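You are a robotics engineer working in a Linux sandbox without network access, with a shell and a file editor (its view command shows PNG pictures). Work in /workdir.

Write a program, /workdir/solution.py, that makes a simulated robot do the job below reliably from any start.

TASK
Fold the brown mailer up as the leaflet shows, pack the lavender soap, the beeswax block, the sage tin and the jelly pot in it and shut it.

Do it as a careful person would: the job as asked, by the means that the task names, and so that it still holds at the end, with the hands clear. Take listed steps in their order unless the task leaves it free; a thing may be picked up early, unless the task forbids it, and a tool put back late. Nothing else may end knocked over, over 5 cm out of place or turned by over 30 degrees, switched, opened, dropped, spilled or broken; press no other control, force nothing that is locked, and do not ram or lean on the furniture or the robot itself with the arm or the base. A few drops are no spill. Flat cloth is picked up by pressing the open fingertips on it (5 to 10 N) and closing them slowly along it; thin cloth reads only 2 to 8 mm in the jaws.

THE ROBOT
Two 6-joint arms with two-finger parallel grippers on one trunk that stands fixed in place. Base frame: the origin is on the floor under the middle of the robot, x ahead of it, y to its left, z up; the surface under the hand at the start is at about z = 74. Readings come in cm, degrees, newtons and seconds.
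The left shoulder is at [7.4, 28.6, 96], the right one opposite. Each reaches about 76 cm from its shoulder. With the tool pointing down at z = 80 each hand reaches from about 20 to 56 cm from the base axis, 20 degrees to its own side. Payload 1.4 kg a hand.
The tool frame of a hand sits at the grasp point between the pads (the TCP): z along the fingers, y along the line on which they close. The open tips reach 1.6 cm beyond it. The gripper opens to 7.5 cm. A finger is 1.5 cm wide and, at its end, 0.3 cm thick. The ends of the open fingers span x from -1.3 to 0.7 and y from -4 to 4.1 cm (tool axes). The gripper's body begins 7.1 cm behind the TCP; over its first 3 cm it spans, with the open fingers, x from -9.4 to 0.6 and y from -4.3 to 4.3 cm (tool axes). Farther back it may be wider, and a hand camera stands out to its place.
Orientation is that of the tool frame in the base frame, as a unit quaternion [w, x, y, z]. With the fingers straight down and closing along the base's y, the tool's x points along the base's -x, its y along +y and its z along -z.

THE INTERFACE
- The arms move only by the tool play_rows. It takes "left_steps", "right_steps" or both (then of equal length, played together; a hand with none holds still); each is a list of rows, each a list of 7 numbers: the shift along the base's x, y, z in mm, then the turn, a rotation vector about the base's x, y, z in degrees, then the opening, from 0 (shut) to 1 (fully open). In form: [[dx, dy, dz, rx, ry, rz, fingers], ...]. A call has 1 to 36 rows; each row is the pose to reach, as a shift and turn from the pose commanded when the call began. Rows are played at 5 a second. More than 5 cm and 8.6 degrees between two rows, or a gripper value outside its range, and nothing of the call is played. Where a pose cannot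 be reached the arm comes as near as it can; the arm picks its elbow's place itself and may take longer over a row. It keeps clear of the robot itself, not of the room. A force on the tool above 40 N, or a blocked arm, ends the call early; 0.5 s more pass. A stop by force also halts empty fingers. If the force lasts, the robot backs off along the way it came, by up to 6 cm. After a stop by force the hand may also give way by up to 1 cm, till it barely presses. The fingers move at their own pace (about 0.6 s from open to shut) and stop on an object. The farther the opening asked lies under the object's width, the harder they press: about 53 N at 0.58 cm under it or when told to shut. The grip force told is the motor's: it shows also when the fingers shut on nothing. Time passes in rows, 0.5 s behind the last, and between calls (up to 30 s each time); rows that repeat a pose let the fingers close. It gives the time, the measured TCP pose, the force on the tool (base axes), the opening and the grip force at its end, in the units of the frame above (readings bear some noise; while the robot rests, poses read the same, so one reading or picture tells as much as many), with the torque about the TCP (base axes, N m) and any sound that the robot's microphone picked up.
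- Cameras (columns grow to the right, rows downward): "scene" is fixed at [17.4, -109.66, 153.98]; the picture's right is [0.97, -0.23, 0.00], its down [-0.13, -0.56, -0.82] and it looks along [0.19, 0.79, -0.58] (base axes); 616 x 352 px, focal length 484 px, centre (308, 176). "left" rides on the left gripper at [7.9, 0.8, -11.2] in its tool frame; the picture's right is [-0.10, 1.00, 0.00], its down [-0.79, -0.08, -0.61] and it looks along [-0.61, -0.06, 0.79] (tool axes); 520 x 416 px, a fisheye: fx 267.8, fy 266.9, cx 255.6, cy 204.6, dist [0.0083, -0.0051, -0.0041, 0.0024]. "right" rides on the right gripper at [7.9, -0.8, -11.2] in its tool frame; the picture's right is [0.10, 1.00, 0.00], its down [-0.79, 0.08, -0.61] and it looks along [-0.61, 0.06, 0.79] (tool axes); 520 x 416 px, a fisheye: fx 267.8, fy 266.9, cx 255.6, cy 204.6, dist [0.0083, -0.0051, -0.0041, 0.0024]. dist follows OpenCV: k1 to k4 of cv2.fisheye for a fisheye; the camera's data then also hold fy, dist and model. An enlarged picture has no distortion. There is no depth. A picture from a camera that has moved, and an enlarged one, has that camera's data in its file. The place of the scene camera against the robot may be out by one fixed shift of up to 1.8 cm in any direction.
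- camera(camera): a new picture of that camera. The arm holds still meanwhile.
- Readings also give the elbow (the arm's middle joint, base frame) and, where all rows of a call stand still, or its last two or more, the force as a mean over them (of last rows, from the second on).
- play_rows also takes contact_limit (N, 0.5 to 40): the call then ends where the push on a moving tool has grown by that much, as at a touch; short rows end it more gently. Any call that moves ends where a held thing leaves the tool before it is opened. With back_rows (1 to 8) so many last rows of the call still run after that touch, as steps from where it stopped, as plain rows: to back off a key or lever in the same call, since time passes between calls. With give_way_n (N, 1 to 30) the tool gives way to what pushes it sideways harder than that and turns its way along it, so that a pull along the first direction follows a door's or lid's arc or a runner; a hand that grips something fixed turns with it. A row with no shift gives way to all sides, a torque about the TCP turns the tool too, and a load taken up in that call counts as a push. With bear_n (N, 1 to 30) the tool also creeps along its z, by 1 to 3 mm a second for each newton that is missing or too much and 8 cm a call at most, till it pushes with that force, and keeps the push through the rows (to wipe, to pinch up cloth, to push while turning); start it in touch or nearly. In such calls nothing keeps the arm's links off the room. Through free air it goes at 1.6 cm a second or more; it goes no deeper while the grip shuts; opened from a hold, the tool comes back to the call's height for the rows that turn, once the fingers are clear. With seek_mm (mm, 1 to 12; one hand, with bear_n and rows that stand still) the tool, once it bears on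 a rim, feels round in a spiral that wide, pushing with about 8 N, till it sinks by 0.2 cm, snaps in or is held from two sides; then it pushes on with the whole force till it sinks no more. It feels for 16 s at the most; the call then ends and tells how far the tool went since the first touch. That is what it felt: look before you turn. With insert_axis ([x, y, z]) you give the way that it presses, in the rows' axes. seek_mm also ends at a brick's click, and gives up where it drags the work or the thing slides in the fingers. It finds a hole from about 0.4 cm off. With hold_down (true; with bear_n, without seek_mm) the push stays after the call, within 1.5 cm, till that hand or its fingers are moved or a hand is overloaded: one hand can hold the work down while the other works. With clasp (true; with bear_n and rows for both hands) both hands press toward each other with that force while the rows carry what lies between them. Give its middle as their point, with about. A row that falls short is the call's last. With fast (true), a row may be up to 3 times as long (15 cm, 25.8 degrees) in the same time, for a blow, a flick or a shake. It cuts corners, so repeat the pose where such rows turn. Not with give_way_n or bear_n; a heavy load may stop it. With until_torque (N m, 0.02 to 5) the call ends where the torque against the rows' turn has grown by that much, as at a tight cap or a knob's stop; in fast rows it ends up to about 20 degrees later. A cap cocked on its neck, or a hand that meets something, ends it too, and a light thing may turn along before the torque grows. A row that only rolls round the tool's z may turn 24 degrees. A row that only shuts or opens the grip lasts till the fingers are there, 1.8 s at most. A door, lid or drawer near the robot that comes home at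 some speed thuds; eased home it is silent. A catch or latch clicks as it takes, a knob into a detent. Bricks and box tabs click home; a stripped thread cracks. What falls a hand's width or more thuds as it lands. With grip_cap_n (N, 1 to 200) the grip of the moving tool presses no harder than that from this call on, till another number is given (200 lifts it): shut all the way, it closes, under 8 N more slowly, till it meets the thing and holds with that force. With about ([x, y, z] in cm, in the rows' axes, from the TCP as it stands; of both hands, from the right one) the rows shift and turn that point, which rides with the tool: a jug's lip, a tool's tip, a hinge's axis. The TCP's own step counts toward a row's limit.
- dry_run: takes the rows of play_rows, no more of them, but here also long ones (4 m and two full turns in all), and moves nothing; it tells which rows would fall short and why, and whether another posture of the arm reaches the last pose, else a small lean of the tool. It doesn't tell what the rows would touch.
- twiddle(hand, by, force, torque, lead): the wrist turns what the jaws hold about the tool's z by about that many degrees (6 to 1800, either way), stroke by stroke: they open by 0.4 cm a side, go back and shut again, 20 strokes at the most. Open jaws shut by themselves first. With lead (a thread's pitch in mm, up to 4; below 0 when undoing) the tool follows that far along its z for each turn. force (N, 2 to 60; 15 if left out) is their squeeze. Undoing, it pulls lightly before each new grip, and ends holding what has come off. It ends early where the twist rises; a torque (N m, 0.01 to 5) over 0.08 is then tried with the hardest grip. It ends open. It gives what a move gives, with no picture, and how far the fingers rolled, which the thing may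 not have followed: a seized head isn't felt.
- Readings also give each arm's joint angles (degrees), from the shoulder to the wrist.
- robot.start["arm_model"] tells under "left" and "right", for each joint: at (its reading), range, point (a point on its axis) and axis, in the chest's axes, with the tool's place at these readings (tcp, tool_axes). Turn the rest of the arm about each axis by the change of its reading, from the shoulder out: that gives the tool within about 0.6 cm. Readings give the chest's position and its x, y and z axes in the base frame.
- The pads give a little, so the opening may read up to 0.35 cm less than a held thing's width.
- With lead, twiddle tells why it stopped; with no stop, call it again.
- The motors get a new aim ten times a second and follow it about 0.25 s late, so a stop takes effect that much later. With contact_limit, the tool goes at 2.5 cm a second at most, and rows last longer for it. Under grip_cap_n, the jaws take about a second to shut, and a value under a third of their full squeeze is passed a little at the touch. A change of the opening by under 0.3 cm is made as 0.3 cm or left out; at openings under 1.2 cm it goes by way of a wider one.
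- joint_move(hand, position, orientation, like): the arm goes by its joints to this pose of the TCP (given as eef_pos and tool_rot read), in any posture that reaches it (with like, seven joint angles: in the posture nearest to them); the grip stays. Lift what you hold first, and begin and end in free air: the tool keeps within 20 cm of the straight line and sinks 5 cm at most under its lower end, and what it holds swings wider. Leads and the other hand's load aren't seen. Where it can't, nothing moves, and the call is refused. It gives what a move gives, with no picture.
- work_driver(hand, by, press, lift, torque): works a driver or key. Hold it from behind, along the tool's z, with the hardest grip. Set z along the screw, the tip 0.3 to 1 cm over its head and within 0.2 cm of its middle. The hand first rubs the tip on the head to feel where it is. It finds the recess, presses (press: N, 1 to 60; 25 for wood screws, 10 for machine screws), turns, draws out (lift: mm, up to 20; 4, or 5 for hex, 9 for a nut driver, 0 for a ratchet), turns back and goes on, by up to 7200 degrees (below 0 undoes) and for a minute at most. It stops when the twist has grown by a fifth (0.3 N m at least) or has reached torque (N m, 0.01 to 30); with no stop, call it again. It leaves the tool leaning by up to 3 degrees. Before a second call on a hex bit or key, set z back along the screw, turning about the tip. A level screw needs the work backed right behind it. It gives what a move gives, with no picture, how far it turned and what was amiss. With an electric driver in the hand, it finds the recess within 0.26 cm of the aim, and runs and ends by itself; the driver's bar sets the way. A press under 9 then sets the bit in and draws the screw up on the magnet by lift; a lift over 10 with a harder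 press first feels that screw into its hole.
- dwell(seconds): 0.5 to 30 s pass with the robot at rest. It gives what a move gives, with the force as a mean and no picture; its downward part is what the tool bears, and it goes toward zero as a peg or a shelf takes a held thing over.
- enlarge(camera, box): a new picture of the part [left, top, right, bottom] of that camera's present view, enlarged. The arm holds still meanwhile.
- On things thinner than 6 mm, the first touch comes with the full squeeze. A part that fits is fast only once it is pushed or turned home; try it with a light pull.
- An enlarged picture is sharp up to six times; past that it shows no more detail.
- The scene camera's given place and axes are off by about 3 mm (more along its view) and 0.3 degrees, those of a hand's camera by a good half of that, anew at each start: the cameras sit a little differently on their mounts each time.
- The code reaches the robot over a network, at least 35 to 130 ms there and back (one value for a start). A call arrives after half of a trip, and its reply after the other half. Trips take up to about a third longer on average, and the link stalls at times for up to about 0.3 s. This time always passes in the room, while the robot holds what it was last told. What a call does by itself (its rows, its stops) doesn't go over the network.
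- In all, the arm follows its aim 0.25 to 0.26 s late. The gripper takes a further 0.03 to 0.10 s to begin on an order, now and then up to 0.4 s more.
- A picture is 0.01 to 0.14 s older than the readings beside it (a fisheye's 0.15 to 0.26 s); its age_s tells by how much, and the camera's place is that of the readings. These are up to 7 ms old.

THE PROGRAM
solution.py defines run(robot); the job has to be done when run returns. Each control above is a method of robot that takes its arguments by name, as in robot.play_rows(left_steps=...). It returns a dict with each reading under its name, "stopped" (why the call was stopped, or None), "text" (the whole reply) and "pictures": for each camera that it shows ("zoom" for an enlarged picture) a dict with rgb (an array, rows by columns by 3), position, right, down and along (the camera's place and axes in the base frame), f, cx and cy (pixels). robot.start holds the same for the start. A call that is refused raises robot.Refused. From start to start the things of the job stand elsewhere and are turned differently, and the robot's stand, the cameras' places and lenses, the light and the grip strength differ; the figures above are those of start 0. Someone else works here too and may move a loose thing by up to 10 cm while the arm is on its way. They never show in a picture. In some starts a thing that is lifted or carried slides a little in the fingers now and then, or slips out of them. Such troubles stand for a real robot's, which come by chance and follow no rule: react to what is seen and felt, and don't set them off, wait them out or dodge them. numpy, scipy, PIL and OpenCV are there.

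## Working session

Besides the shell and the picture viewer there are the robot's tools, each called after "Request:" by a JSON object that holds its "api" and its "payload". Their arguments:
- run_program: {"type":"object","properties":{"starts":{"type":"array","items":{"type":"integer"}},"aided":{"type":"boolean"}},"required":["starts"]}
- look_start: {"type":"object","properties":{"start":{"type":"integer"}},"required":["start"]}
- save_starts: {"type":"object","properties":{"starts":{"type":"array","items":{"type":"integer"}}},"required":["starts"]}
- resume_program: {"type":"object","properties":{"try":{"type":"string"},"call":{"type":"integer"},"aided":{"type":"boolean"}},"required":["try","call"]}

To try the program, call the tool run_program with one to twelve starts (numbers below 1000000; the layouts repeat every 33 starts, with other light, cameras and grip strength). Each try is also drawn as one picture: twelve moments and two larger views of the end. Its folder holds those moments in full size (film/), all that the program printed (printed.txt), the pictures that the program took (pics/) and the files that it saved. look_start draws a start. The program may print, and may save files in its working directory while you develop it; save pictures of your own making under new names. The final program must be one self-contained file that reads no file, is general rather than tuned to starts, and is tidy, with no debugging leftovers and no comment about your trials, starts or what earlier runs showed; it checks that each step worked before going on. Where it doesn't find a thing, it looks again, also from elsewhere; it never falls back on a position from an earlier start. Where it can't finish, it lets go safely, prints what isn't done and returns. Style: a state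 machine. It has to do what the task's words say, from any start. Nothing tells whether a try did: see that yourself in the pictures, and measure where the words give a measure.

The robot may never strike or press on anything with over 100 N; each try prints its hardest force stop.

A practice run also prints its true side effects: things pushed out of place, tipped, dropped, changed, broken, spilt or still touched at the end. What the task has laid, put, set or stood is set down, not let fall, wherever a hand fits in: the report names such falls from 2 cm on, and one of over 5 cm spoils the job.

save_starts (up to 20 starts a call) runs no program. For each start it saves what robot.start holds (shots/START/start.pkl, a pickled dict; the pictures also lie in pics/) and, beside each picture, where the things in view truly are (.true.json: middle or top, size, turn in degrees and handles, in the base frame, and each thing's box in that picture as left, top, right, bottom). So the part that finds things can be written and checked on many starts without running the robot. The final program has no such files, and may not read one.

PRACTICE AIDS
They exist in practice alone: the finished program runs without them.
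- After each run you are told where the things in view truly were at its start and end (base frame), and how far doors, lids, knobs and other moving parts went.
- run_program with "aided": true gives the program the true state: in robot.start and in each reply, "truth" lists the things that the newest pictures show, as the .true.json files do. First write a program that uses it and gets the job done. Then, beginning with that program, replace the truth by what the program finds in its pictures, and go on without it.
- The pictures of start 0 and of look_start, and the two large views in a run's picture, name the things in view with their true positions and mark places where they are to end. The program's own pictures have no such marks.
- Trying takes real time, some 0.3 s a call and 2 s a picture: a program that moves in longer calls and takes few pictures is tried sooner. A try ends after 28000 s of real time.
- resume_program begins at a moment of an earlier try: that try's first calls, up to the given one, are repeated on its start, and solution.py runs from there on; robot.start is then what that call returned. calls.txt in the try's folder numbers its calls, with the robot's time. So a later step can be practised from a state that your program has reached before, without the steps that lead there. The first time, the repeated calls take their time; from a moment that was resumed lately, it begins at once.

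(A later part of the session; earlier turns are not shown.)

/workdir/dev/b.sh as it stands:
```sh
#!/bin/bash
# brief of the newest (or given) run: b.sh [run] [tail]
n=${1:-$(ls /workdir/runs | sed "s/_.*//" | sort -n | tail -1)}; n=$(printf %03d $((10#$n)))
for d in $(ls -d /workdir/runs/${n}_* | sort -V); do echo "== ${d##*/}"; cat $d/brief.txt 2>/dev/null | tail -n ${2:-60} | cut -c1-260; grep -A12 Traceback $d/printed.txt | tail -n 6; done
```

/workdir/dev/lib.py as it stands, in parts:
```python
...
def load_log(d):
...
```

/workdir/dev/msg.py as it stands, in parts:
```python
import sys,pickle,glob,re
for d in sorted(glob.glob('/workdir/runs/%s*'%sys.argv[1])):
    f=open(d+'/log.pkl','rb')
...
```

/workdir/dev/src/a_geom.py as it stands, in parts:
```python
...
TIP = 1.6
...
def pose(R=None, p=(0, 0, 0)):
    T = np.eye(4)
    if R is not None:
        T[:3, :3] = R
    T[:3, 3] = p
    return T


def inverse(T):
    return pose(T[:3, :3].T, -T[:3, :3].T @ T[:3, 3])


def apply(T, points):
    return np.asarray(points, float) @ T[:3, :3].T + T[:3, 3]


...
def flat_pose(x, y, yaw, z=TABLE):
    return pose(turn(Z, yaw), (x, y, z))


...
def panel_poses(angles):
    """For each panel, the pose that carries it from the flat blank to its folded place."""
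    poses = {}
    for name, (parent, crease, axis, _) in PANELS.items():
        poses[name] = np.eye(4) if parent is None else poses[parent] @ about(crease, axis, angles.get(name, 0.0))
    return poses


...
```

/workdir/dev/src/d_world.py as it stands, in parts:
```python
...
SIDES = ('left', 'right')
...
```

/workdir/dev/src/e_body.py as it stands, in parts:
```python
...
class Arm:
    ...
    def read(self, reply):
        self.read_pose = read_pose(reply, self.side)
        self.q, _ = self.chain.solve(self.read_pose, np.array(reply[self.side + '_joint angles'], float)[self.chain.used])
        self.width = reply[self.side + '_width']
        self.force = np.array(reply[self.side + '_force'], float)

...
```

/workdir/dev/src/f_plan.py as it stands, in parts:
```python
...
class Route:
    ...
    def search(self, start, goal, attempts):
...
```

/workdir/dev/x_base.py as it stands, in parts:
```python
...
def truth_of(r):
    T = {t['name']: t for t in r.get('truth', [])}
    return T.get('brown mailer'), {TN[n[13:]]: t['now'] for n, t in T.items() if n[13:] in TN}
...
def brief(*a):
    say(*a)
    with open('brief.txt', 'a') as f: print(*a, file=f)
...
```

```bash
cd /workdir/dev && cp -r src old/src_091 && ./b.sh 091 260 > /tmp/b091.txt; awk '/^==/{p=($2~/start(33|42|40)$/)} p' /tmp/b091.txt | grep -v "flick" | cut -c1-230
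```

```text
== 091_start33
#0 survey | BOX 39.7 -10.4 18
#14 clear | TIN [44.4 35.5 75.2]
#65 back_wall pry:l | back 18
#100 back_wall bend:back | back 41
#118 back_wall bend:back | back 72 beL 10
#142 back_wall bend:back | back 85 beL -2 beR -7(b-15)
#158 back_wall bend:back | beR -8(b-19)
#171 front_wall haul scoop_front:r !! #188 NoR the left hand finds no room @ approach<drape_front<scoop_front | BOX 42.1 1.0 -5
#188 recover | 
#201 front_wall scoop_front:r !! #207 NoR the left hand finds no room @ approach<drape_front<scoop_front | 
#207 recover | 
#220 front_wall scoop_front:r !! #225 NoR the left hand finds no room @ approach<drape_front<scoop_front | 
END #225 cpu 42 real 838
== 091_start40
#0 survey | BOX 36.7 -0.4 5
#14 clear | SOAP [44.5 -35.9 75.2]
#37 clear | BLOCK [46.8 35.4 75.]
#85 back_wall pry:r | back 18
#121 back_wall bend:back | back 43 wL 8
#145 back_wall bend:back | back 71 beR 7(b13)
#166 back_wall bend:back | back 84 beR -2
#178 back_wall bend:back | beL -8
#191 front_wall haul scoop_front:r | BOX 44.1 -0.7 13 front 38 back 79
#245 front_wall haul scoop_front:r | BOX 44.4 -1.0 9 front 73
#285 front_wall haul bend:front | BOX 40.0 -0.3 3 front 88 feL -13(b-6) feR -13(b-9)
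#325 ears bend:feL | front 79 feL 89
#350 ears bend:beL | back 66 beL 92
#363 ears bend:feR | feR 95(b91)
#385 ears bend:beR | beR 90
#415 side_walls bend:front | front 89
#439 side_walls bend:back | BOX 39.4 -0.3 0 back 85
#461 side_walls roll:r | oR 51(b55) tR 52(b30) iR 56(b77) feR 89
#478 side_walls roll:r | BOX 41.9 0.5 8 tR 18(b30) iR 76(b65)
#501 side_walls bend:back | tR 18(b29) iR 76(b65)
#527 side_walls roll:r | front 88(b78) tR 6(b30) iR 60(b36) feR 80(b92) beR 85(b89)
END #558 cpu 130 real 2007
== 091_start42
#0 survey | BOX 38.7 7.8 6
#14 clear | SOAP [44.8 -36. 75.2]
#37 clear | POT [53.9 -30.3 75.9]
#87 back_wall pry:r | back 22
#125 back_wall bend:back | back 40 wR 8
#149 back_wall bend:back | back 72
#172 back_wall bend:back | back 83 beR -2
#188 back_wall bend:back | 
#204 front_wall haul scoop_front:l | BOX 43.7 0.0 -6 front 46 back 76
#253 front_wall haul bend:front | BOX 41.7 -0.3 -4 front 32
#295 front_wall haul scoop_front:l | BOX 43.6 -0.6 0 front 44
#329 front_wall haul bend:front !! #345 NoR the hands find no room @ choose<prepare<bend<crease | BOX 41.4 -0.3 -3
#345 recover | 
#356 front_wall bend:front !! #356 NoR the hands find no room @ choose<prepare<bend<crease | 
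#356 recover | 
#367 front_wall bend:front !! #367 NoR the hands find no room @ choose<prepare<bend<crease | 
END #367 cpu 76 real 1151
```

```bash
cd /workdir/dev && awk '/^==/{p=($2!~/start(33|42|40)$/)} p' /tmp/b091.txt | awk '/^==/ || /back_wall bend/ || /front_wall/' | cut -c1-140
```

```text
== 091_start34
#76 back_wall bend:back | back 41 wR 9
#98 back_wall bend:back | back 74 beR 8
#119 back_wall bend:back | back 84 beR -2
#135 back_wall bend:back | beL -8
#149 front_wall haul scoop_front:l | BOX 44.7 0.4 -11 front 70 back 80
#204 front_wall haul bend:front | BOX 42.4 0.4 -5 front 88 feL -13 feR -13(b-6)
== 091_start35
#98 back_wall bend:back | back 41 wL 6
#119 back_wall bend:back | back 73 beL 10
#142 back_wall bend:back | back 85 beL -2 beR -8
#157 back_wall bend:back | 
#171 front_wall haul scoop_front:r | BOX 46.1 -0.9 13 front 65 back 80 beR -8(b-14)
#220 front_wall haul bend:front | BOX 43.0 -1.1 10 front 89 feL -14 feR -14 beR -8(b-14)
== 091_start37
#127 back_wall bend:back | back 42
#145 back_wall bend:back | back 72 beR 11
#166 back_wall bend:back | back 85 beL -8 beR -3
#180 back_wall bend:back | beL -9(b-30)
#196 front_wall haul scoop_front:l | BOX 44.1 0.4 -9 front 40 back 77(b88)
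#244 front_wall haul scoop_front:l | BOX 44.4 0.1 -6 front 47 back 70
#285 front_wall haul bend:front | BOX 41.4 -0.2 -3 front 89 feL -14(b-6) feR -14
== 091_start39
#119 back_wall bend:back | back 41 wR 8
#142 back_wall bend:back | back 68 beL 8(b17)
#161 back_wall bend:back | back 82 beL -2
#175 back_wall bend:back | beL -2(b-21) beR -8
#187 front_wall haul scoop_front:l | BOX 44.4 -0.3 -7 front 72 back 77(b73) beL -2(b-21)
#236 front_wall haul bend:front | BOX 42.4 0.0 -5 front 88 feL -14 beL -2(b-15) feR -14(b-8)
== 091_start41
#149 back_wall bend:back | back 42
#171 back_wall bend:back | back 72 beR 11
#190 back_wall bend:back | back 86 beL -10(b-15) beR -4
#202 front_wall haul scoop_front:l | BOX 44.5 0.5 -11 front 70 back 77
#253 front_wall haul bend:front | BOX 41.4 0.1 -2 front 89 feL -13 feR -13(b-9)
== 091_start47
#102 back_wall bend:back | back 40 wL 6(b9)
#123 back_wall bend:back | back 72 beL 10
#145 back_wall bend:back | back 81 beL -2 beR -1(b-27)
#161 back_wall bend:back | beR -1(b-29)
#173 back_wall bend:back | beR -1(b-27)
#185 front_wall haul scoop_front:r | BOX 44.1 -0.3 6 front 73 back 75
#238 front_wall haul bend:front | BOX 42.3 -1.1 6 front 88 feL -13(b-6) feR -13(b-6)
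== 091_start48
#112 back_wall bend:back | back 40 wL 8
#136 back_wall bend:back | back 71 beL 11
#157 back_wall bend:back | back 84 beL -2 beR -6
#172 back_wall bend:back | beR -10(b-6)
#184 front_wall haul scoop_front:r | BOX 44.0 0.0 6 front 71 back 77
#237 front_wall haul bend:front | BOX 42.0 0.2 2 front 88 feL -13(b-6) feR -13(b-6)
== 091_start49
#119 back_wall bend:back | back 40
#141 back_wall bend:back | back 71 beL 11
#163 back_wall bend:back | back 85 beL -2 beR -8(b-14)
#177 back_wall bend:back | beR -8(b-18)
#193 front_wall haul scoop_front:r | BOX 44.5 -0.1 7 front 73 back 78
#241 front_wall haul bend:front | BOX 42.1 -0.7 5 front 88 feL -12 feR -12
== 091_start50
#142 back_wall bend:back | back 42 wR 10
#165 back_wall bend:back | back 73 beL 6(b12)
#189 back_wall bend:back | back 84 beL -2
#201 back_wall bend:back | beR -8
#216 front_wall haul scoop_front:l | BOX 44.2 -0.4 -6 front 72 back 78
#265 front_wall haul bend:front | BOX 41.9 0.5 -7 front 92 feL -27 feR -27
```

```bash
cd /workdir/dev && awk '/^==/{p=($2!~/start(33|42|40)$/)} p' /tmp/b091.txt | awk '/^==/ || /side_walls bend:back/ || / roll/ || /!!/ || / shut / || /recover/ || / tuck /' | cut -c1-210
```

```text
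== 091_start34
#341 side_walls bend:back | back 86
#361 side_walls roll:r=2 press_home:r | oR 90 tR 90 iR 89
#405 side_walls roll:l=2 press_home:l | oL 90 tL 80(b90) iL 99(b90)
#681 tuck turn_tuck | tuck 49 tR 95(b90)
#707 shut shut_lid | BOX 40.0 0.7 3 lid 91 tuck 89
== 091_start35
#374 side_walls bend:back | BOX 40.6 -0.4 -1 back 85
#395 side_walls roll:r=2 press_home:r | oR 90 tR 92 iR 87(b90) feR 90
#437 side_walls roll:l=2 press_home:l | oL 90 tL 83(b90) iL 96(b90)
#609 pack !! #637 Tro the sage tin is not where it was @ spot<set_down<towards_slot | tL 83(b90) iL 96(b90)
#637 recover | tL 83(b90) iL 96(b90)
#719 tuck turn_tuck | tuck 52 tL 83(b90) iL 96(b90)
#746 shut shut_lid | BOX 42.1 -1.1 3 lid 91 tuck 88 tL 83(b90) iL 96(b90)
== 091_start37
#430 side_walls bend:back | back 86
#453 side_walls roll:r=2 press_home:r | oR 90 tR 90 iR 89
#498 side_walls roll:l=2 press_home:l | oL 90 tL 88 iL 91
#763 tuck turn_tuck | tuck 50
#786 shut shut_lid | BOX 38.9 -0.2 -3 lid 87 tuck 92 POT in[2.8 -5.6 2.2] err[2.7 1.3 0.] TIN in[-2.3 -4.4 1.5] err[2.5 -0.4 0.]
== 091_start39
#390 side_walls bend:back | back 85
#410 side_walls roll:r=2 press_home:r | oR 90 tR 88 iR 92
#459 side_walls roll:l press_home:l | oL 90 tL 70(b89) iL 108(b89)
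#494 side_walls roll:l=2 press_home:l | tL 87(b90) iL 93
#704 pack !! #710 Tro the beeswax block is not where it was @ spot<take_up<towards_slot | 
#710 recover | 
#762 tuck turn_tuck | tuck 48
#789 shut shut_lid !! #838 Tro the tuck flap does not fold under @ shut_lid | BOX 44.1 -0.5 3 lid 59 tuck 86
#838 recover !! #849 Tro not found: the mailer @  | lid 36(b60) tuck 68(b85)
#849 recover !! #860 Tro not found: the mailer @  | lid 36(b60) tuck 68(b85)
== 091_start41
#392 side_walls bend:back | back 86
#411 side_walls roll:r=2 press_home:r | oR 90 tR 88 iR 91
#453 side_walls roll:l=2 press_home:l | oL 90 tL 87 iL 92
#624 pack !! #655 Tro the sage tin is not where it was @ spot<set_down<towards_slot | 
#655 recover | 
#754 tuck turn_tuck | tuck 50(b53)
#780 shut shut_lid | BOX 40.1 -0.4 -5 back 91 lid 91 tuck 89
== 091_start47
#402 side_walls bend:back | back 83
#424 side_walls roll:r=2 press_home:r | back 83(b89) oR 90 tR 90 iR 90 feR 90
#466 side_walls roll:l=2 press_home:l | oL 90 tL 95(b90) iL 86(b90)
#579 wings bend:wR !! #604 Tro the mailer is not where it was @ inspect<gauge | lid -8(b-3) wR 97
#604 recover | lid -1
#691 pack !! #707 Tro the left hand did not get to [40.8 -1.  83.9] @ bring<set_down<towards_slot | BLOCK [57.9 27.5 75.] err[-7.7 12.6 0.2]
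#707 recover !! #707 Tro the beeswax block is not in the fingers @ check_grip | 
#707 recover | 
#717 pack !! #746 Tro the left hand did not get to [40.3 -0.7 83.5] @ bring<set_down<towards_slot | BLOCK [59. 25.1 75.] err[-1. 2.1 0.8]
#746 recover !! #746 Tro the beeswax block is not in the fingers @ check_grip | 
#746 recover | 
#860 tuck turn_tuck | tuck 47
#885 shut shut_lid | BOX 43.2 -1.0 4 lid 92 tuck 88
== 091_start48
#386 side_walls bend:back | back 86
#409 side_walls roll:r=2 press_home:r | oR 90 tR 91 iR 88 feR 90
#451 side_walls roll:l=2 press_home:l | oL 90 tL 80(b90) iL 99(b90)
#714 tuck turn_tuck | tuck 50
#742 shut shut_lid !! #784 Tro the tuck flap does not fold under @ shut_lid | back 91 lid 32(b35) tuck 96
#784 recover | lid 21 tuck 65
#795 shut reopen | lid -2 tuck 51
#817 shut shut_lid | BOX 43.2 0.3 -4 lid 91 tuck 88
== 091_start49
#432 side_walls bend:back | BOX 40.3 -0.1 -2 back 85(b89)
#455 side_walls roll:r=2 press_home:r | oR 90 tR 90 iR 90 feR 90
#494 side_walls roll:l=2 press_home:l | oL 90 tL 83(b90) iL 96(b90)
#579 wings turn_wing:r !! #590 Tro the left hand slid off the mailer @ check_hold<bear_down<hold<prepare<turn_wing | lid -2 tL 83(b90) iL 96(b90)
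#590 recover | tL 83(b90) iL 96(b90)
#648 pack !! #649 Tro the left hand cannot get out of the way @ retire<take_up<towards_slot | lid -2 tL 83(b90) iL 96(b90)
#649 recover | tL 83(b90) iL 96(b90)
#687 pack !! #715 Tro the sage tin is not where it was @ spot<set_down<towards_slot | tL 83(b90) iL 96(b90)
#715 recover | tL 83(b90) iL 96(b90)
#725 pack !! #753 Tro not found: sage tin @ find_goods | tL 83(b90) iL 96(b90)
#753 recover | tL 83(b90) iL 96(b90)
#763 pack !! #791 Tro not found: sage tin @ find_goods | tL 83(b90) iL 96(b90)
#791 recover | tL 83(b90) iL 96(b90)
#865 tuck turn_tuck | tuck 49 tL 83(b90) iL 96(b90)
#890 shut shut_lid !! #947 Tro the tuck flap does not fold under @ shut_lid | BOX 43.9 -0.8 -12 lid 61 tuck 81 tL 83(b90) iL 96(b90) POT in[2.4 -5.9 2.2] err[-2.5 1.4 0.] TIN in[-2.6 -4.9 1.5] err[-3.2 -0.4 0.]
#947 recover | lid 38 tuck 69(b65) tL 83(b90) iL 96(b90)
#959 shut reopen | lid -4 tuck 55 tL 83(b90) iL 96(b90)
#979 shut haul shut_lid | BOX 40.1 -0.6 -3 lid 91 tuck 89 tL 83(b90) iL 96(b90) POT in[2.5 -5.7 2.2] TIN in[-2.5 -4.7 1.5] SOAP in[-1.5 5.2 1.5] BLOCK in[-0.5 0.6 1.3]
== 091_start50
#415 side_walls bend:back | back 86
#436 side_walls roll:r=2 press_home:r | oR 90 tR 85(b90) iR 94(b90)
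#478 side_walls roll:l=2 press_home:l | oL 90 tL 80(b90) iL 100(b90) feL 90
#739 tuck turn_tuck | tuck 47
#768 shut shut_lid !! #815 Tro the tuck flap does not fold under @ shut_lid | BOX 42.5 -0.5 2 lid 63 tuck 104 tL 85(b90)
#815 recover | lid 37 tuck 69 tL 85(b90)
#827 shut reopen | lid -4(b-8) tuck 55(b59) tL 85(b90)
#848 shut haul shut_lid !! #922 Tro the tuck flap does not fold under @ shut_lid | BOX 44.6 0.6 7 lid 58 tuck 80 tL 84(b90) iL 95(b90) POT in[1.8 -5.6 2.2] err[-3.4 0.1 0.] TIN in[-3. -4.6 1.5] err[-3.5 -0.3 0.
#922 recover | lid 34 tuck 69 tL 84(b90) iL 95(b90)
#934 shut reopen | lid -4(b-7) tuck 55 tL 84(b90) iL 95(b90)
#954 shut haul shut_lid | BOX 42.2 0.4 2 lid 92(b88) tuck 88 tL 83(b90) iL 96(b90) wL 143(b98) POT in[1.7 -5.5 2.2] TIN in[-3.1 -4.5 1.5] BLOCK in[-1.2 0.6 1.3]
```

```bash
cd /workdir/dev && cat lg.py && cat s.sh && cat rl.py && cat off.py | head -70
```

```text
from lib import *
import sys,re
L=load_log('/workdir/runs/'+sys.argv[1]); a,b=map(int,sys.argv[2:4]); h=sys.argv[4]
for e in L:
    if a<=e['n']<=b and e['name']!='camera':
        r=e['r']; st=e['kw'].get(h+'_steps')
        print(e['n'],e['name'],st and (len(st),np.round(st[-1][:6]).astype(int).tolist()),r.get(h+'_eef_pos'),np.round(r.get(h+'_joint angles',[])).astype(int).tolist(),r.get('stopped') or '',*[l[:200] for l in r['text'].split('\n') if not re.match(r'(left|right)_|time|chest',l)])
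#!/bin/bash
# detailed trace: s.sh run start from to
awk -v a=$3 -v b=$4 '{ if (match($0,/#[0-9]+/)) n=substr($0,RSTART+1,RLENGTH-1)+0; if (n>=a && n<=b && $1!="STATE") print }' /workdir/runs/$(printf %03d $((10#$1)))_start$2/say.txt | cut -c1-${5:-200} | head -70
exec(open('off.py').read())
for a in sys.argv[1:]:
    run,S,x,y=a.split(':'); A={}; h='left' if S=='L' else 'right'; M=None
    print('==',a)
    for e in load_log('/workdir/runs/'+run):
        m,t=truth_of(e['r']); A.update(t); M=m or M
        if int(x)<=e['n']<=int(y) and e['name']=='play_rows' and h+'_steps' in e['kw']:
            o,t,i=[A[k+S] for k in ('outer','top','inner')]; p=apply(panel_poses({'outerL':o,'topL':t,'innerL':i})['innerL'],(3,23.17,.14))
            B=flat_pose(*M['centre'][:2],M['yaw']+90); tcp=apply(inverse(B),e['r'][h+'_eef_pos'])
            if o>40: print(e['n'],len(e['kw'][h+'_steps']),'oti %d %d %d'%(o,t,i),'tab %.1f %.1f'%(p[1],p[2]),'e %d %d'%(A['frontear'+S],A['backear'+S]),'w %d %d l %d w %d'%(A['front'],A['back'],A['lid'],A['wing'+S]),'box %.1f %.1f %d t%d'%(*M['centre'][:2],M['yaw']+90,M['tilt']),'tcp',np.round(tcp,1),'g',e['r'].get(h+'_width'),np.round(e['r'].get(h+'_force')),'click'*('click' in e['r']['text']))
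from lib import *
import base64,zlib,time
for f in ('x_base.py','x_t.py'): exec(open(f).read())
np.set_printoptions(precision=1,suppress=True,linewidth=200)
VERBOSE=[False]
def say(*a):
    if VERBOSE[0]: print(*a)
def offline(k,tag,cls=None):
    d,n,last=pickle.load(open(rundir(k)+'/state_%s.pkl'%tag,'rb')); b=object.__new__(cls or Hands); b.__dict__.update({k: load_obj(v) for k, v in d.items()})
    if not hasattr(b,'cloud'): b.cloud=np.array([[200.,0,0]]); b.holder=None; b.most=dict.fromkeys(NAMES,0.); b.keep=.66
    return b
def explain(b,c,**kw):
    for st,i in zip(c.stations,c.picks):
        Q,room=b.belief.postures(c.side,b.belief.box@st.poses[i:i+1]); C,r=arm_balls(b.belief,c.side,Q,st.grip); need=room_needed(st.grip,len(r))
        f=np.minimum(cKDTree(b.mailer(st.folds,st.spare)).query(C[0])[0]-.14,C[0,:,2]-TABLE)-r; k=np.argmin(np.where(need>0,f/np.maximum(need,.01),99))
        br=b.arms[c.side].braced(Q,b.belief.box[:3,:3]@st.push); C2=np.concatenate([C,arm_balls(b.belief,c.side,br,st.grip)[0]],1); r2=np.r_[r,r]
        print('   ',*['%s %d'%(a,x) for a,x in st.folds.items() if abs(x-b.belief.angles[a])>3],describe(st.poses[i]),'q',Q[0].round().astype(int),'room %d'%room[0],'free %.1f/%.1f at'%(f[k],need[k]),apply(inverse(b.belief.box),C[0,k]),'plate %.1f'%room_to_plate(C2,r2)[0],'arm %.1f'%room_between(C2,r2,kw['others'])[0] if 'others' in kw else '','dis %.1f cost %.1f'%(st.dislike[i],b.awkwardness(c.side,st,wanted=np.arange(len(st.poses))==i,**kw)[i]))
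def table(b,c,labels,**kw):
    C=np.array([b.awkwardness(c.side,st,**kw) for st in c.stations]).T
    R=np.array([b.belief.postures(c.side,b.belief.box@st.poses)[1] for st in c.stations]).T
    for l,row,r in zip(labels,C,R):
        if np.isfinite(row).sum()>=len(row)//2-1: print(l,' '.join('%5.1f'%x if np.isfinite(x) else ('  j%2d'%min(-q,99) if q<=3 else '  hit') for x,q in zip(row,r)))
class Fake:
    def __init__(s,i): s.start=load_start(i); s.n=0; s.last=s.start
def fresh(i,cls=None):
    b=(cls or Hands)(Fake(i)); T=start_truth(i); b.belief.box=true_box(T); b.things=make_things()
    for g in b.things:
        t=T.get(g.name)
        if t: g.pose=flat_pose(*t['centre'][:2],t['yaw'])
    return b
def load(run,tag):
    d,n,last=pickle.load(open(glob.glob('/workdir/runs/%s/state_%s.pkl'%(run,tag))[0],'rb')); b=object.__new__(Job); b.__dict__.update({k: load_obj(v) for k, v in d.items()}); return b
def free(b):
    for g in b.things: g.pose=None
    b.far_end=b.mailer()[:,0].max(); b.mind()
def put(b,side,T,width=0):
    a=b.arms[side]; a.q=b.posture(side,b.belief.box@T); a.aim=a.q.copy(); a.push=np.zeros(3); a.width=a.grip=width
def draw_thing(im,view,camera,g,P,k,col):
    for p in view.project(apply(inverse(camera)@P,g.edges[:,0])): cv2.circle(im,tuple((p*k).astype(int)),1,col,-1)
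def render(b,side,angles=None,extra=None,k=1.0):
    v=b.lenses[side]; cam=b.here(side)@b.mounts[side]; poses=panel_poses(angles or b.belief.angles); im=np.full((v.height,v.width,3),230,np.uint8)
    yy,xx=np.mgrid[0:v.height:2,0:v.width:2]; rays=v.rays(np.c_[xx.ravel(),yy.ravel()]); w,d=first_hit(poses,cam[:3,3],apply(cam,rays))
    col=np.array([[60,110,170]])*np.array([.55+.45*abs(poses[n][:3,2]@unit([.3,.5,.8])) for n in NAMES])[:,None]; col[NAMES.index('tuck')]=(60,160,60)
    c=np.where(w[:,None]<0,230,col[w])
    for h in SIDES:
        B=hand_balls(b.arms[h].width)[0]; C=apply(inverse(cam)@b.here(h),B[:,:3])
        for p,r in zip(C,B[:,3]):
            t=rays@p; hit=(p@p-t*t<r*r)&(t<d)&(t>3); c[hit]=50
    return cv2.resize(c.reshape(*yy.shape,3).astype(np.uint8),None,fx=2*k,fy=2*k)
```

```bash
cd /workdir/dev && cat > sl.py <<'E'
exec(open('off.py').read())
# shut trace: sl.py run:from:to
for a in sys.argv[1:]:
    run,x,y=a.split(':'); A={}; M=None; L=load_log('/workdir/runs/'+run)
    E=[e for e in L if int(x)<=e['n']<=int(y) and e['name']=='play_rows']
    h=max(SIDES,key=lambda s:sum(s+'_steps' in e['kw'] for e in E)); print('==',a,h); last=None
    for e in L:
        m,t=truth_of(e['r']); A.update(t); M=m or M
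        if int(x)<=e['n']<=int(y) and e['name']=='play_rows' and h+'_steps' in e['kw']:
            P=panel_poses(A); p=apply(P['tuck'],(29.85,0,0)); r=e['r']
            B=flat_pose(*M['centre'][:2],M['yaw']+90); q=r[h+'_tool_rot']; T=inverse(B)@pose(Rot.from_quat([*q[1:],q[0]]).as_matrix(),r[h+'_eef_pos']); w=r[h+'_width']
            lo,hi=sorted(apply(T,[(0,s*w/2,TIP) for s in (-1,1)]),key=lambda t:t[0])
            if A['lid']>15: print(e['n'],'lid %d tuck %d'%(A['lid'],A['tuck']),'edge %.1f %.1f'%(p[0],p[2]),'w %d %d'%(A['wingL'],A['wingR']),'box %.1f %.1f %d t%d'%(*M['centre'][:2],M['yaw']+90,M['tilt']),'lo',lo,'g',w,np.round(r.get(h+'_force')))
E
python3 sl.py 091_start39:789:838 091_start34:707:772 091_start48:742:784 | sed 's/  */ /g'
```

```text
== 091_start39:789:838 right
806 lid 15 tuck 88 edge -2.8 16.5 w 98 95 box 42.3 -0.3 0 t0 lo [-1.5 -0.4 17.5] g 5.59 [-3. -2. 2.]
809 lid 18 tuck 104 edge -2.6 14.7 w 98 95 box 42.3 -0.3 0 t0 lo [-1.4 -0.4 16.1] g 5.29 [-4. -2. 2.]
812 lid 19 tuck 115 edge -2.1 13.8 w 98 95 box 42.3 -0.3 0 t0 lo [-1.4 -0.4 14.9] g 4.7 [-4. -1. 4.]
815 lid 27 tuck 115 edge -3.1 12.5 w 98 95 box 42.3 -0.3 0 t0 lo [-2.6 -0.3 13.8] g 4.76 [1. 2. 7.]
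818 lid 32 tuck 115 edge -3.5 11.7 w 98 95 box 42.3 -0.3 0 t0 lo [-3.2 -0.3 13.2] g 4.77 [2. 3. 7.]
821 lid 46 tuck 115 edge -4.6 9.2 w 98 95 box 42.3 -0.3 0 t0 lo [-4.4 -0.3 11.4] g 4.75 [0. 2. 6.]
824 lid 61 tuck 103 edge -6.0 6.7 w 98 95 box 42.9 -0.3 1 t0 lo [-5.8 -0.2 9.9] g 4.44 [-1. 0. 2.]
827 lid 61 tuck 103 edge -6.0 6.7 w 98 95 box 42.9 -0.3 1 t0 lo [-5.8 -0.2 9.9] g 4.44 [0. 2. 2.]
830 lid 59 tuck 96 edge -6.6 7.4 w 98 95 box 43.5 -0.4 2 t0 lo [-5.6 -0.2 11.2] g 3.39 [-2. 1. 1.]
833 lid 59 tuck 95 edge -6.7 7.4 w 98 95 box 43.5 -0.4 2 t0 lo [-5.6 -0.2 11.2] g 3.37 [-1. 0. 0.]
836 lid 59 tuck 86 edge -7.4 7.9 w 98 95 box 44.1 -0.5 3 t0 lo [-5.6 -0.3 11.9] g 2.8 [-3. 0. 0.]
== 091_start34:707:772 left
727 lid 18 tuck 92 edge -3.1 15.7 w 96 90 box 41.1 0.7 0 t0 lo [-1.6 0.8 16.8] g 5.39 [-3. 2. 3.]
730 lid 18 tuck 107 edge -2.4 14.5 w 96 90 box 41.1 0.7 0 t0 lo [-1.1 0.8 15.9] g 5.1 [-4. 2. 3.]
733 lid 18 tuck 117 edge -1.9 13.8 w 95 90 box 41.1 0.7 0 t0 lo [-1.1 0.8 14.9] g 4.52 [-3. 1. 4.]
736 lid 23 tuck 128 edge -1.5 12.5 w 95 90 box 41.1 0.7 0 t0 lo [-1.7 0.5 13.3] g 4.55 [ 3. -2. 5.]
739 lid 32 tuck 131 edge -2.2 11.2 w 95 90 box 41.1 0.7 0 t0 lo [-2.4 0.5 12. ] g 4.55 [ 2. -2. 6.]
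742 lid 46 tuck 131 edge -3.1 9.0 w 95 90 box 41.1 0.7 0 t0 lo [-3.5 0.4 10.4] g 4.55 [ 2. -2. 5.]
745 lid 54 tuck 130 edge -3.4 7.7 w 95 90 box 41.1 0.7 0 t0 lo [-4. 0.4 9.3] g 4.55 [ 1. -2. 5.]
748 lid 62 tuck 130 edge -3.5 6.4 w 95 90 box 41.1 0.7 0 t0 lo [-4.4 0.4 8.3] g 4.55 [ 1. -1. 3.]
751 lid 68 tuck 133 edge -3.2 5.5 w 95 90 box 41.0 0.7 0 t0 lo [-4.1 0.4 7.5] g 4.26 [-1. 0. 1.]
754 lid 67 tuck 133 edge -3.2 5.7 w 95 90 box 41.0 0.7 0 t0 lo [-4.2 0.4 7.6] g 4.32 [ 1. -1. 1.]
757 lid 71 tuck 139 edge -2.6 5.4 w 95 90 box 40.8 0.7 1 t0 lo [-4. 0.4 7.3] g 3.74 [ 3. -2. 0.]
760 lid 91 tuck 88 edge -6.0 0.5 w 95 90 box 40.0 0.7 3 t0 lo [-7.4 0.6 6.3] g 6.32 [-0. 2. 11.]
762 lid 91 tuck 88 edge -6.0 0.5 w 95 90 box 40.0 0.7 3 t0 lo [-7.2 1. 8.8] g 6.32 [ 0. -1. -1.]
763 lid 91 tuck 88 edge -6.0 0.5 w 95 90 box 40.0 0.7 3 t0 lo [ 3.2 7.4 14.6] g 0.0 [ 2. -1. 0.]
765 lid 91 tuck 88 edge -6.0 0.5 w 95 90 box 40.0 0.7 3 t0 lo [-6.5 5.2 15. ] g 0.0 [2. 0. 0.]
768 lid 91 tuck 88 edge -6.0 0.5 w 95 90 box 40.0 0.7 3 t0 lo [-9.6 9.4 21.1] g 0.0 [-2. -1. -1.]
771 lid 91 tuck 88 edge -6.0 0.5 w 95 90 box 40.0 0.7 3 t0 lo [-6.3 32.9 22.3] g 0.0 [-2. -2. -2.]
== 091_start48:742:784 left
764 lid 17 tuck 108 edge -2.3 14.5 w 97 98 box 41.3 -0.1 0 t0 lo [-1. 0.3 16.3] g 4.8 [-4. 2. 3.]
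767 lid 19 tuck 115 edge -2.1 13.7 w 97 98 box 41.3 -0.1 0 t0 lo [-1.1 0.3 15.6] g 4.02 [-4. 2. 5.]
770 lid 38 tuck 105 edge -4.9 11.2 w 97 98 box 41.5 0.0 -1 t0 lo [-3.5 0.1 14.2] g 3.47 [-1. -0. 2.]
773 lid 39 tuck 104 edge -5.0 11.2 w 97 98 box 41.5 0.0 -1 t0 lo [-3.5 0.1 14.1] g 3.47 [ 2. -2. 5.]
776 lid 35 tuck 97 edge -5.1 12.4 w 97 98 box 41.5 0.0 -1 t0 lo [-3.2 0.2 15. ] g 3.31 [-0. -2. 2.]
779 lid 35 tuck 95 edge -5.2 12.5 w 97 98 box 41.5 0.0 -1 t0 lo [-3.1 0.3 14.9] g 3.31 [-4. 3. 2.]
782 lid 32 tuck 95 edge -4.9 13.1 w 97 98 box 41.5 0.0 -1 t0 lo [-2.7 0.3 15.4] g 3.31 [-5. 2. 2.]
```

```bash
cd /workdir/dev && cat > sm.py <<'E'
exec(open('off.py').read())
# compact shut traces of whole runs: sm.py 090 091
import re
for r_ in sys.argv[1:]:
  for d in sorted(glob.glob('/workdir/runs/%s*'%r_)):
    if not os.path.exists(d+'/brief.txt'): continue
    lines=open(d+'/brief.txt').read().split('\n'); ns=[int(re.search(r'#(\d+)',l).group(1)) for l in lines if '#' in l]; lines=[l for l in lines if '#' in l]
    spans=[(ns[i],ns[i+1],'!!' in l) for i,l in enumerate(lines) if 'shut_lid' in l]
    if not spans: continue
    L=load_log(d)
    for x,y,bad in spans:
        A={}; M=None; out=[]
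        E=[e for e in L if x<=e['n']<=y and e['name']=='play_rows']
        h=max(SIDES,key=lambda s:sum(s+'_steps' in e['kw'] for e in E[-16:]))
        for e in L:
            m,t=truth_of(e['r']); A.update(t); M=m or M
            if x<=e['n']<=y and e['name']=='play_rows' and h+'_steps' in e['kw'] and A['tuck']>75:
                P=panel_poses(A); r=e['r']
                B=flat_pose(*M['centre'][:2],M['yaw']+90); q=r[h+'_tool_rot']; T=inverse(B)@pose(Rot.from_quat([*q[1:],q[0]]).as_matrix(),r[h+'_eef_pos']); w=r[h+'_width']
                lo,hi=sorted(apply(T,[(0,s*w/2,TIP) for s in (-1,1)]),key=lambda t:t[0])
                s='%d/%d:%.1f'%(A['lid'],A['tuck'],w) if A['lid']<84 else '%.1f'%A['lid']
                if not out or s!=out[-1]: out.append(s)
        print(os.path.basename(d).replace('_start','_'),h[0],'BAD' if bad else 'ok',*out)
E
ls ../runs/091_start34 | head -20 | tr '\n' ' '; cat b.sh; python3 sm.py 090 091
```

```text
brief.txt calls.txt film film.png log.pkl pics printed.txt say.txt shot_10.pkl shot_103.pkl shot_111.pkl shot_117.pkl shot_119.pkl shot_12.pkl shot_124.pkl shot_132.pkl shot_135.pkl shot_139.pkl shot_14.pkl shot_147.pkl #!/bin/bash
# brief of the newest (or given) run: b.sh [run] [tail]
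n=${1:-$(ls /workdir/runs | sed "s/_.*//" | sort -n | tail -1)}; n=$(printf %03d $((10#$n)))
for d in $(ls -d /workdir/runs/${n}_* | sort -V); do echo "== ${d##*/}"; cat $d/brief.txt 2>/dev/null | tail -n ${2:-60} | cut -c1-260; grep -A12 Traceback $d/printed.txt | tail -n 6; done
090_10 l ok 14/76:5.3 15/92:5.3 17/106:5.3 16/118:4.6 17/131:4.6 25/133:4.6 41/131:4.6 55/129:4.6 61/131:4.4 67/131:4.4 68/132:4.4 65/136:4.2 91.0
090_11 l ok 16/90:5.6 19/106:5.3 18/115:4.7 21/129:4.5 31/133:4.5 42/133:4.8 49/132:4.8 58/131:4.8 65/131:4.8 68/137:4.3 91.0
090_12 l ok 13/78:5.1 16/88:5.1 18/106:4.8 21/115:4.1 30/115:3.7 36/115:3.6 47/115:3.5 51/111:3.0 58/108:3.1 63/108:3.1 66/103:3.0 74/101:3.3 91.1 91.2
090_21 r BAD 12/75:5.3 16/91:5.3 17/109:5.0 21/115:4.4 32/114:4.0 37/115:3.8 46/115:3.8 54/115:3.4 62/103:3.0 61/103:3.0 62/103:3.0 60/96:3.0
090_21 r ok 6/77:5.3 12/79:5.6 17/88:5.9 20/103:5.9 24/115:5.2 35/115:4.5 36/115:4.5 40/115:4.2 46/115:4.0 52/115:3.9 58/115:3.8 64/115:3.8 69/115:3.8 91.0
090_23 r ok 16/75:5.1 16/92:4.8 17/110:4.5 18/115:4.1 30/115:4.1 33/121:4.0 36/121:4.1 45/122:4.1 52/126:4.0 58/126:4.0 64/131:3.7 64/130:3.7 70/130:3.7 91.0 91.5
090_3 r ok 16/90:5.2 18/106:4.9 17/118:4.3 21/129:4.3 31/131:4.7 42/132:4.9 49/132:4.9 59/131:4.9 65/131:4.9 66/131:4.9 91.2 91.0
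090_5 r ok 16/86:5.2 18/104:4.9 23/115:4.4 31/115:3.7 44/105:3.6 40/111:3.0 39/110:3.0 48/109:3.0 55/109:3.0 61/109:3.0 66/109:2.9 71/108:2.8 91.2 91.4
091_34 l ok 12/75:5.4 18/92:5.4 18/107:5.1 18/117:4.5 23/128:4.5 32/131:4.5 46/131:4.5 54/130:4.5 62/130:4.5 68/133:4.3 67/133:4.3 71/139:3.7 91.0
091_35 r ok 14/81:4.9 18/95:4.9 19/111:4.7 22/115:3.8 29/115:3.4 35/115:3.3 48/113:3.2 54/113:3.2 60/112:3.2 64/107:3.2 70/104:3.2 91.1 91.4
091_37 r ok 14/77:5.2 16/88:4.9 18/106:4.5 16/120:4.3 21/131:4.7 31/137:4.4 39/136:4.8 47/136:4.8 54/136:4.7 65/136:4.7 66/138:4.4 67/138:4.5 91.4 87.4
091_39 r BAD 14/76:5.6 15/88:5.6 18/104:5.3 19/115:4.7 27/115:4.8 32/115:4.8 46/115:4.8 61/103:4.4 59/96:3.4 59/95:3.4 59/86:2.8
091_41 r ok 11/77:5.2 16/92:5.2 17/109:5.2 16/118:4.5 21/129:4.6 29/131:4.6 42/131:4.6 50/133:4.3 52/133:4.4 60/131:4.4 66/131:4.4 69/140:3.7 91.0
091_47 r ok 17/79:5.5 16/91:5.2 17/109:4.9 18/115:4.6 27/115:4.7 38/115:4.7 49/115:4.4 59/112:3.9 62/110:3.1 65/112:2.8 66/107:2.9 71/102:2.6 71/101:2.6 91.4 91.5
091_48 l BAD 14/82:5.2 14/91:4.8 17/108:4.8 19/115:4.0 38/105:3.5 39/104:3.5 35/97:3.3 35/95:3.3 32/95:3.3
091_48 l ok 7/79:5.3 11/77:5.3 16/87:5.6 18/99:5.3 21/113:4.7 34/115:3.9 40/115:3.6 50/110:3.5 50/113:3.3 55/113:3.3 60/110:3.3 65/110:3.2 71/104:3.2 91.1 91.3
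091_49 l BAD 13/79:5.1 16/91:5.1 18/105:5.1 21/115:4.3 32/115:4.1 39/115:3.9 48/115:3.5 53/115:3.1 63/85:2.8 64/85:2.8 62/82:2.8 61/80:2.8
091_49 r ok 9/91:5.7 11/90:5.1 17/98:5.1 21/109:4.8 21/116:4.5 25/125:4.5 31/136:4.2 38/137:4.3 45/135:4.6 51/135:4.6 57/138:4.4 59/137:4.4 91.0
091_50 r BAD 15/91:5.6 17/103:5.6 23/115:4.9 31/115:4.3 38/115:4.2 47/115:4.0 56/115:3.6 63/104:3.2 63/103:3.2 62/103:2.8 63/103:2.4
091_50 r BAD 7/86:5.5 13/86:6.1 18/88:6.1 21/99:5.8 25/113:5.1 36/115:4.6 43/112:4.5 51/105:3.8 51/104:3.8 47/114:2.9 47/113:2.9 60/80:2.7 58/80:2.7
091_50 r ok 6/84:5.4 11/80:5.8 17/85:5.8 22/100:5.5 23/113:5.2 34/115:4.5 41/115:4.1 48/115:3.8 53/115:3.6 59/115:3.5 65/115:3.3 66/115:3.2 73/101:2.9 75/100:6.3 91.5
```

```bash
cd /workdir/dev && ./s.sh 91 39 810 826 170 | head -24; for a in "48 762 772" "49 915 935" "50 790 806" "47 905 935" "35 768 795"; do set -- $a; echo -n "$1: "; ./s.sh 91 $1 $2 $3 400 | grep -o "tuck [0-9-]*[^ ]*" | tr '\n' ' '; echo; done; python3 sl.py 091_start37:828:849 | sed 's/  */ /g'
```

```text
   #810 look l 0.69 [42.2  0.1] 0.1 lid 21~1(18) tuck 104~2(105)
   #811 look r 0.49 [42.2  0. ] 0.1 
#812 steer r[0.9 -1.6 14.4] lag[0.2 0.1 0.5] F[-4 -1 4] w4.7 | tuck 116
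   #813 look l 0.69 [42.2  0. ] 0.1 lid 22~1(20) tuck 115~3(116)
   #814 look r 0.47 [42.3  0. ] 0.1 tuck 114~1(116)
#815 steer r[-0.3 -1.5 13.3] lag[0.8 -0. 0.1] F[1 2 7] w4.8 | lid 28
   #816 look l 0.67 [42.2  0. ] 0.1 lid 30~1(28) tuck 115~3(116)
   #817 look r 0.57 [42.2  0. ] 0.1 tuck 114~1(116)
#818 steer r[-0.7 -1.7 12.7] lag[0.3 0.2 -0.4] F[2 3 7] w4.8 | lid 33
   #819 look l 0.65 [42.2  0. ] 0.1 lid 34~0(33) tuck 115~3(116)
   #820 look r 0.58 [42.2  0. ] 0.1 tuck 115~1(116)
#821 steer r[-1.9 -1.8 11.1] lag[0.4 0.3 0.] F[0 2 6] w4.8 | lid 47
   #822 look l 0.62 [42.2  0. ] 0.1 lid 47~0(47) tuck 113~3(115)
   #823 look r 0.53 [42.2  0. ] -0.0 tuck 115~1(115)
48: tuck 85~3(92) tuck 85~3(92) tuck 108 tuck 107~2(108) tuck 116 tuck 116~2(116) 
49: tuck 116 tuck 115~3(116) tuck 114~1(116) tuck 116~3(116) tuck 115~1(116) tuck 115~3(116) tuck 115~1(116) tuck 114~3(116) tuck 114~3(116) tuck 115~3(116) tuck 115~3(116) 
50: tuck 117~3(115) tuck 114~1(115) tuck 116~3(115) tuck 114~1(115) tuck 116~3(116) tuck 115~1(116) tuck 115~3(116) tuck 115~3(116) tuck 115~3(115) tuck 116~1(115) 
47: tuck 90~3(92) tuck 86~1(92) tuck 110 tuck 108~3(110) tuck 116 tuck 114~3(116) tuck 115~2(116) tuck 115~2(116) tuck 114~2(116) tuck 112 tuck 112~2(112) tuck 109~2(110) 
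35: tuck 92~1(96) tuck 111 tuck 109~3(111) tuck 116 tuck 115~2(116) tuck 114~2(116) tuck 114~2(116) tuck 113 tuck 111~2(113) tuck 111~2(113) tuck 113~3(113) tuck 113~3(113) 
== 091_start37:828:849 right
830 lid 65 tuck 136 edge -2.9 6.1 w 95 95 box 40.2 -0.2 -2 t0 lo [-3.4 -0.7 6.7] g 4.68 [2. 1. 4.]
833 lid 66 tuck 138 edge -2.8 5.9 w 95 95 box 40.0 -0.2 -2 t0 lo [-3.2 -0.8 6.8] g 4.42 [-0. -0. 2.]
836 lid 67 tuck 138 edge -2.8 5.9 w 95 95 box 40.0 -0.2 -2 t0 lo [-3.4 -0.6 6.7] g 4.45 [ 1. -1. 2.]
839 lid 91 tuck 88 edge -6.0 0.5 w 95 95 box 38.9 -0.2 -3 t0 lo [-7.3 -0.8 6.4] g 6.42 [-0. 0. 12.]
841 lid 87 tuck 92 edge -6.0 1.3 w 95 95 box 38.9 -0.2 -3 t0 lo [-7. -1.1 8.8] g 6.42 [ 1. 1. -1.]
842 lid 87 tuck 92 edge -6.0 1.3 w 95 95 box 38.9 -0.2 -3 t0 lo [ 1.2 -8. 14.3] g 0.0 [2. 0. 1.]
847 lid 87 tuck 92 edge -6.0 1.3 w 95 95 box 38.9 -0.2 -3 t0 lo [ 1.3 -13.4 19.8] g 0.0 [ 0. 0. -1.]
849 lid 87 tuck 92 edge -6.0 1.3 w 95 95 box 38.9 -0.2 -3 t0 lo [ -6. -32.7 22.5] g 0.0 [ 2. -0. 1.]
```

```bash
cd /workdir/dev && python3 sl.py 091_start50:985:1030 | sed 's/  */ /g' | cut -c1-120; grep -h "wings" /tmp/b091.txt | grep "bend" | grep -o "w[LR] [0-9]*[^ ]*" | tr '\n' ' '; sed -n 112,194p src/a_geom.py
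```

```text
== 091_start50:985:1030 right
986 lid 17 tuck 85 edge -2.8 16.7 w 99 92 box 41.1 0.4 1 t0 lo [-1.8 -1.6 17.4] g 5.81 [-2. 0. 2.]
989 lid 22 tuck 100 edge -3.2 14.6 w 99 92 box 41.1 0.4 1 t0 lo [-2.2 -1.7 15.6] g 5.51 [-5. -1. 1.]
992 lid 23 tuck 113 edge -2.5 13.4 w 99 92 box 41.1 0.4 1 t0 lo [-1.8 -1.7 14.6] g 5.24 [-4. -2. 2.]
995 lid 34 tuck 115 edge -3.6 11.5 w 99 92 box 41.1 0.4 1 t0 lo [-2.9 -1.5 13.3] g 4.48 [-0. 1. 4.]
998 lid 34 tuck 115 edge -3.6 11.5 w 99 92 box 41.1 0.4 1 t0 lo [-2.9 -1.5 13.2] g 4.48 [-1. 0. 7.]
1001 lid 41 tuck 115 edge -4.1 10.3 w 99 92 box 41.1 0.4 1 t0 lo [-3.5 -1.6 12.7] g 4.14 [-1. 0. 3.]
1004 lid 41 tuck 115 edge -4.1 10.3 w 99 92 box 41.1 0.4 1 t0 lo [-3.4 -1.6 12.7] g 4.14 [1. 0. 4.]
1007 lid 48 tuck 115 edge -4.5 9.0 w 99 92 box 41.1 0.4 1 t0 lo [-4. -1.5 11.8] g 3.8 [1. 2. 3.]
1010 lid 53 tuck 115 edge -4.7 8.0 w 99 92 box 41.1 0.4 1 t0 lo [-4.5 -1.5 11. ] g 3.57 [1. 1. 4.]
1013 lid 59 tuck 115 edge -4.8 6.9 w 99 92 box 41.2 0.4 1 t0 lo [-5. -1.5 10.1] g 3.46 [-0. 2. 3.]
1016 lid 65 tuck 115 edge -4.8 5.7 w 99 92 box 41.3 0.4 1 t0 lo [-5.4 -1.4 9.1] g 3.27 [-1. 2. 2.]
1019 lid 66 tuck 115 edge -4.8 5.6 w 99 92 box 41.3 0.4 1 t0 lo [-5.4 -1.4 9.1] g 3.23 [0. 2. 3.]
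1022 lid 73 tuck 101 edge -6.0 4.3 w 99 92 box 42.2 0.4 2 t0 lo [-6.4 -1.4 8.4] g 2.93 [0. 1. 2.]
1025 lid 73 tuck 101 edge -6.0 4.3 w 99 92 box 42.2 0.4 2 t0 lo [-6.4 -1.4 8.4] g 2.93 [ 0. 2. -0.]
1028 lid 75 tuck 100 edge -6.0 3.9 w 99 92 box 42.2 0.4 2 t0 lo [-9. -1.2 8.6] g 6.31 [-5. -2. 21.]
1030 lid 91 tuck 88 edge -6.0 0.5 w 142 92 box 42.2 0.4 2 t0 lo [-8.5 -1. 8.8] g 6.31 [-0. 1. -1.]
wL | wL 96 wR | wR 95(b92) wL | wL 95 wR | wR 99 wL | wL 96 wR | wR 96 wL | wL 98 wR | wR 95 wL | wL 96(b92) wR | wR 96 wL | wL 98 wR !! wR 97 wL | wL 97 wR | wR 99 wL | wL 93 wR | wR 97 wL | wL 100 wR | wR 93 

def make_panels():
    """name: (parent, point on the crease, axis of the fold, outline)."""
    panels = {
        'floor': (None, (0, 0), X, mirrored([(-6.15, 9.83), (6.15, 9.83)])),
        'front': ('floor', (-6.15, 0), Y, mirrored([(-11.35, .3), (-11.7, .8), (-12.38, 1.05), (-12.38, 9.5), (-6.15, 9.5)])),
        'back': ('floor', (6.15, 0), -Y, mirrored([(6.15, 9.5), (12.42, 9.5)])),
        'lid': ('back', (12.42, 0), -Y, mirrored([(12.42, 8.72), (24.38, 8.72)])),
        'tuck': ('lid', (24.38, 0), -Y, mirrored([(24.38, 8.15), (27.7, 8.15), (28.75, 7.85), (29.55, 7.05), (29.85, 6.0)])),
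    }
    ear = [(12.2, 9.5), (12.0, 12.75), (10.63, 15.2), (6.9, 15.2), (6.48, 14.75), (6.48, 9.5)]
    wing = [(12.65, 8.72), (12.8, 9.4), (13.2, 10.4), (14.1, 11.55), (15.3, 12.55), (17.7, 14.0), (21.75, 14.0), (23.6, 8.72)]
    inner = [(-5.85, 16.81), (-5.55, 22.87), (-4.4, 22.87), (-4.2, 23.17), (-2.2, 23.17), (-2.0, 22.87),
             (2.0, 22.87), (2.2, 23.17), (4.2, 23.17), (4.4, 22.87), (5.55, 22.87), (5.85, 16.81)]
    for side, s in (('L', 1), ('R', -1)):
        for name, parent, crease, outline in (
                ('outer' + side, 'floor', 9.83, [(-6.25, 9.83), (-6.25, 16.12), (6.25, 16.12), (6.25, 9.83)]),
                ('top' + side, 'outer' + side, 16.12, [(-5.87, 16.12), (-5.87, 16.81), (5.87, 16.81), (5.87, 16.12)]),
                ('inner' + side, 'top' + side, 16.81, inner),
                ('frontear' + side, 'front', 9.5, [(-u, v) for u, v in ear]),
                ('backear' + side, 'back', 9.5, ear),
                ('wing' + side, 'lid', 8.72, wing)):
            panels[name] = (parent, (0, s * crease), s * X, [(u, s * v) for u, v in outline])
    return {name: (parent, np.array([*crease, CARD / 2]), axis, np.array(outline, float))
            for name, (parent, crease, axis, outline) in panels.items()}


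PANELS = make_panels()
NAMES = list(PANELS)


def panel_poses(angles):
    """For each panel, the pose that carries it from the flat blank to its folded place."""
    poses = {}
    for name, (parent, crease, axis, _) in PANELS.items():
        poses[name] = np.eye(4) if parent is None else poses[parent] @ about(crease, axis, angles.get(name, 0.0))
    return poses


def inside_outline(outline, points):
    a, b = outline, np.roll(outline, -1, axis=0)
    u, v = points[:, :1], points[:, 1:2]
    spans = (a[:, 1] > v) != (b[:, 1] > v)
    slope = (b[:, 0] - a[:, 0]) / np.where(b[:, 1] == a[:, 1], 1.0, b[:, 1] - a[:, 1])
    return (spans & (u < a[:, 0] + (v - a[:, 1]) * slope)).sum(axis=1) % 2 == 1


# ---------------------------------------------------------------- cameras

class View:
    """One picture with its lens and its place as the robot reads it."""

    def __init__(self, picture):
        self.rgb = np.asarray(picture['rgb'])
        self.height, self.width = self.rgb.shape[:2]
        self.f = np.array([picture['f'], picture.get('fy', picture['f'])], float)
        self.centre = np.array([picture['cx'], picture['cy']], float)
        self.dist = np.array(picture['dist'], float) if picture.get('model') == 'fisheye' else None
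        axes = np.array([picture['right'], picture['down'], picture['along']], float).T
        self.read_pose = pose(Rot.from_matrix(axes).as_matrix(), picture['position'])

    def bent(self, theta):
        k, t = self.dist, theta * theta
        return theta * (1 + t * (k[0] + t * (k[1] + t * (k[2] + t * k[3]))))

    def project(self, P):
        """Pixels of points given in the camera's frame."""
        if self.dist is None:
            return self.centre + self.f * P[..., :2] / np.maximum(P[..., 2:], 1e-3)
        r = np.maximum(np.hypot(P[..., 0], P[..., 1]), 1e-9)
        return self.centre + self.f * P[..., :2] * (self.bent(np.arctan2(r, P[..., 2])) / r)[..., None]

    def rays(self, pixels):
        q = (np.asarray(pixels, float) - self.centre) / self.f
        if self.dist is None:
            d = np.concatenate([q, np.ones(q.shape[:-1] + (1,))], axis=-1)
            return d / np.linalg.norm(d, axis=-1, keepdims=True)
        r = np.maximum(np.hypot(q[..., 0], q[..., 1]), 1e-9)
        theta = np.array(r)
        for _ in range(5):
            theta += r - self.bent(theta)
        return np.concatenate([q * (np.sin(theta) / r)[..., None], np.cos(theta)[..., None]], axis=-1)
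```

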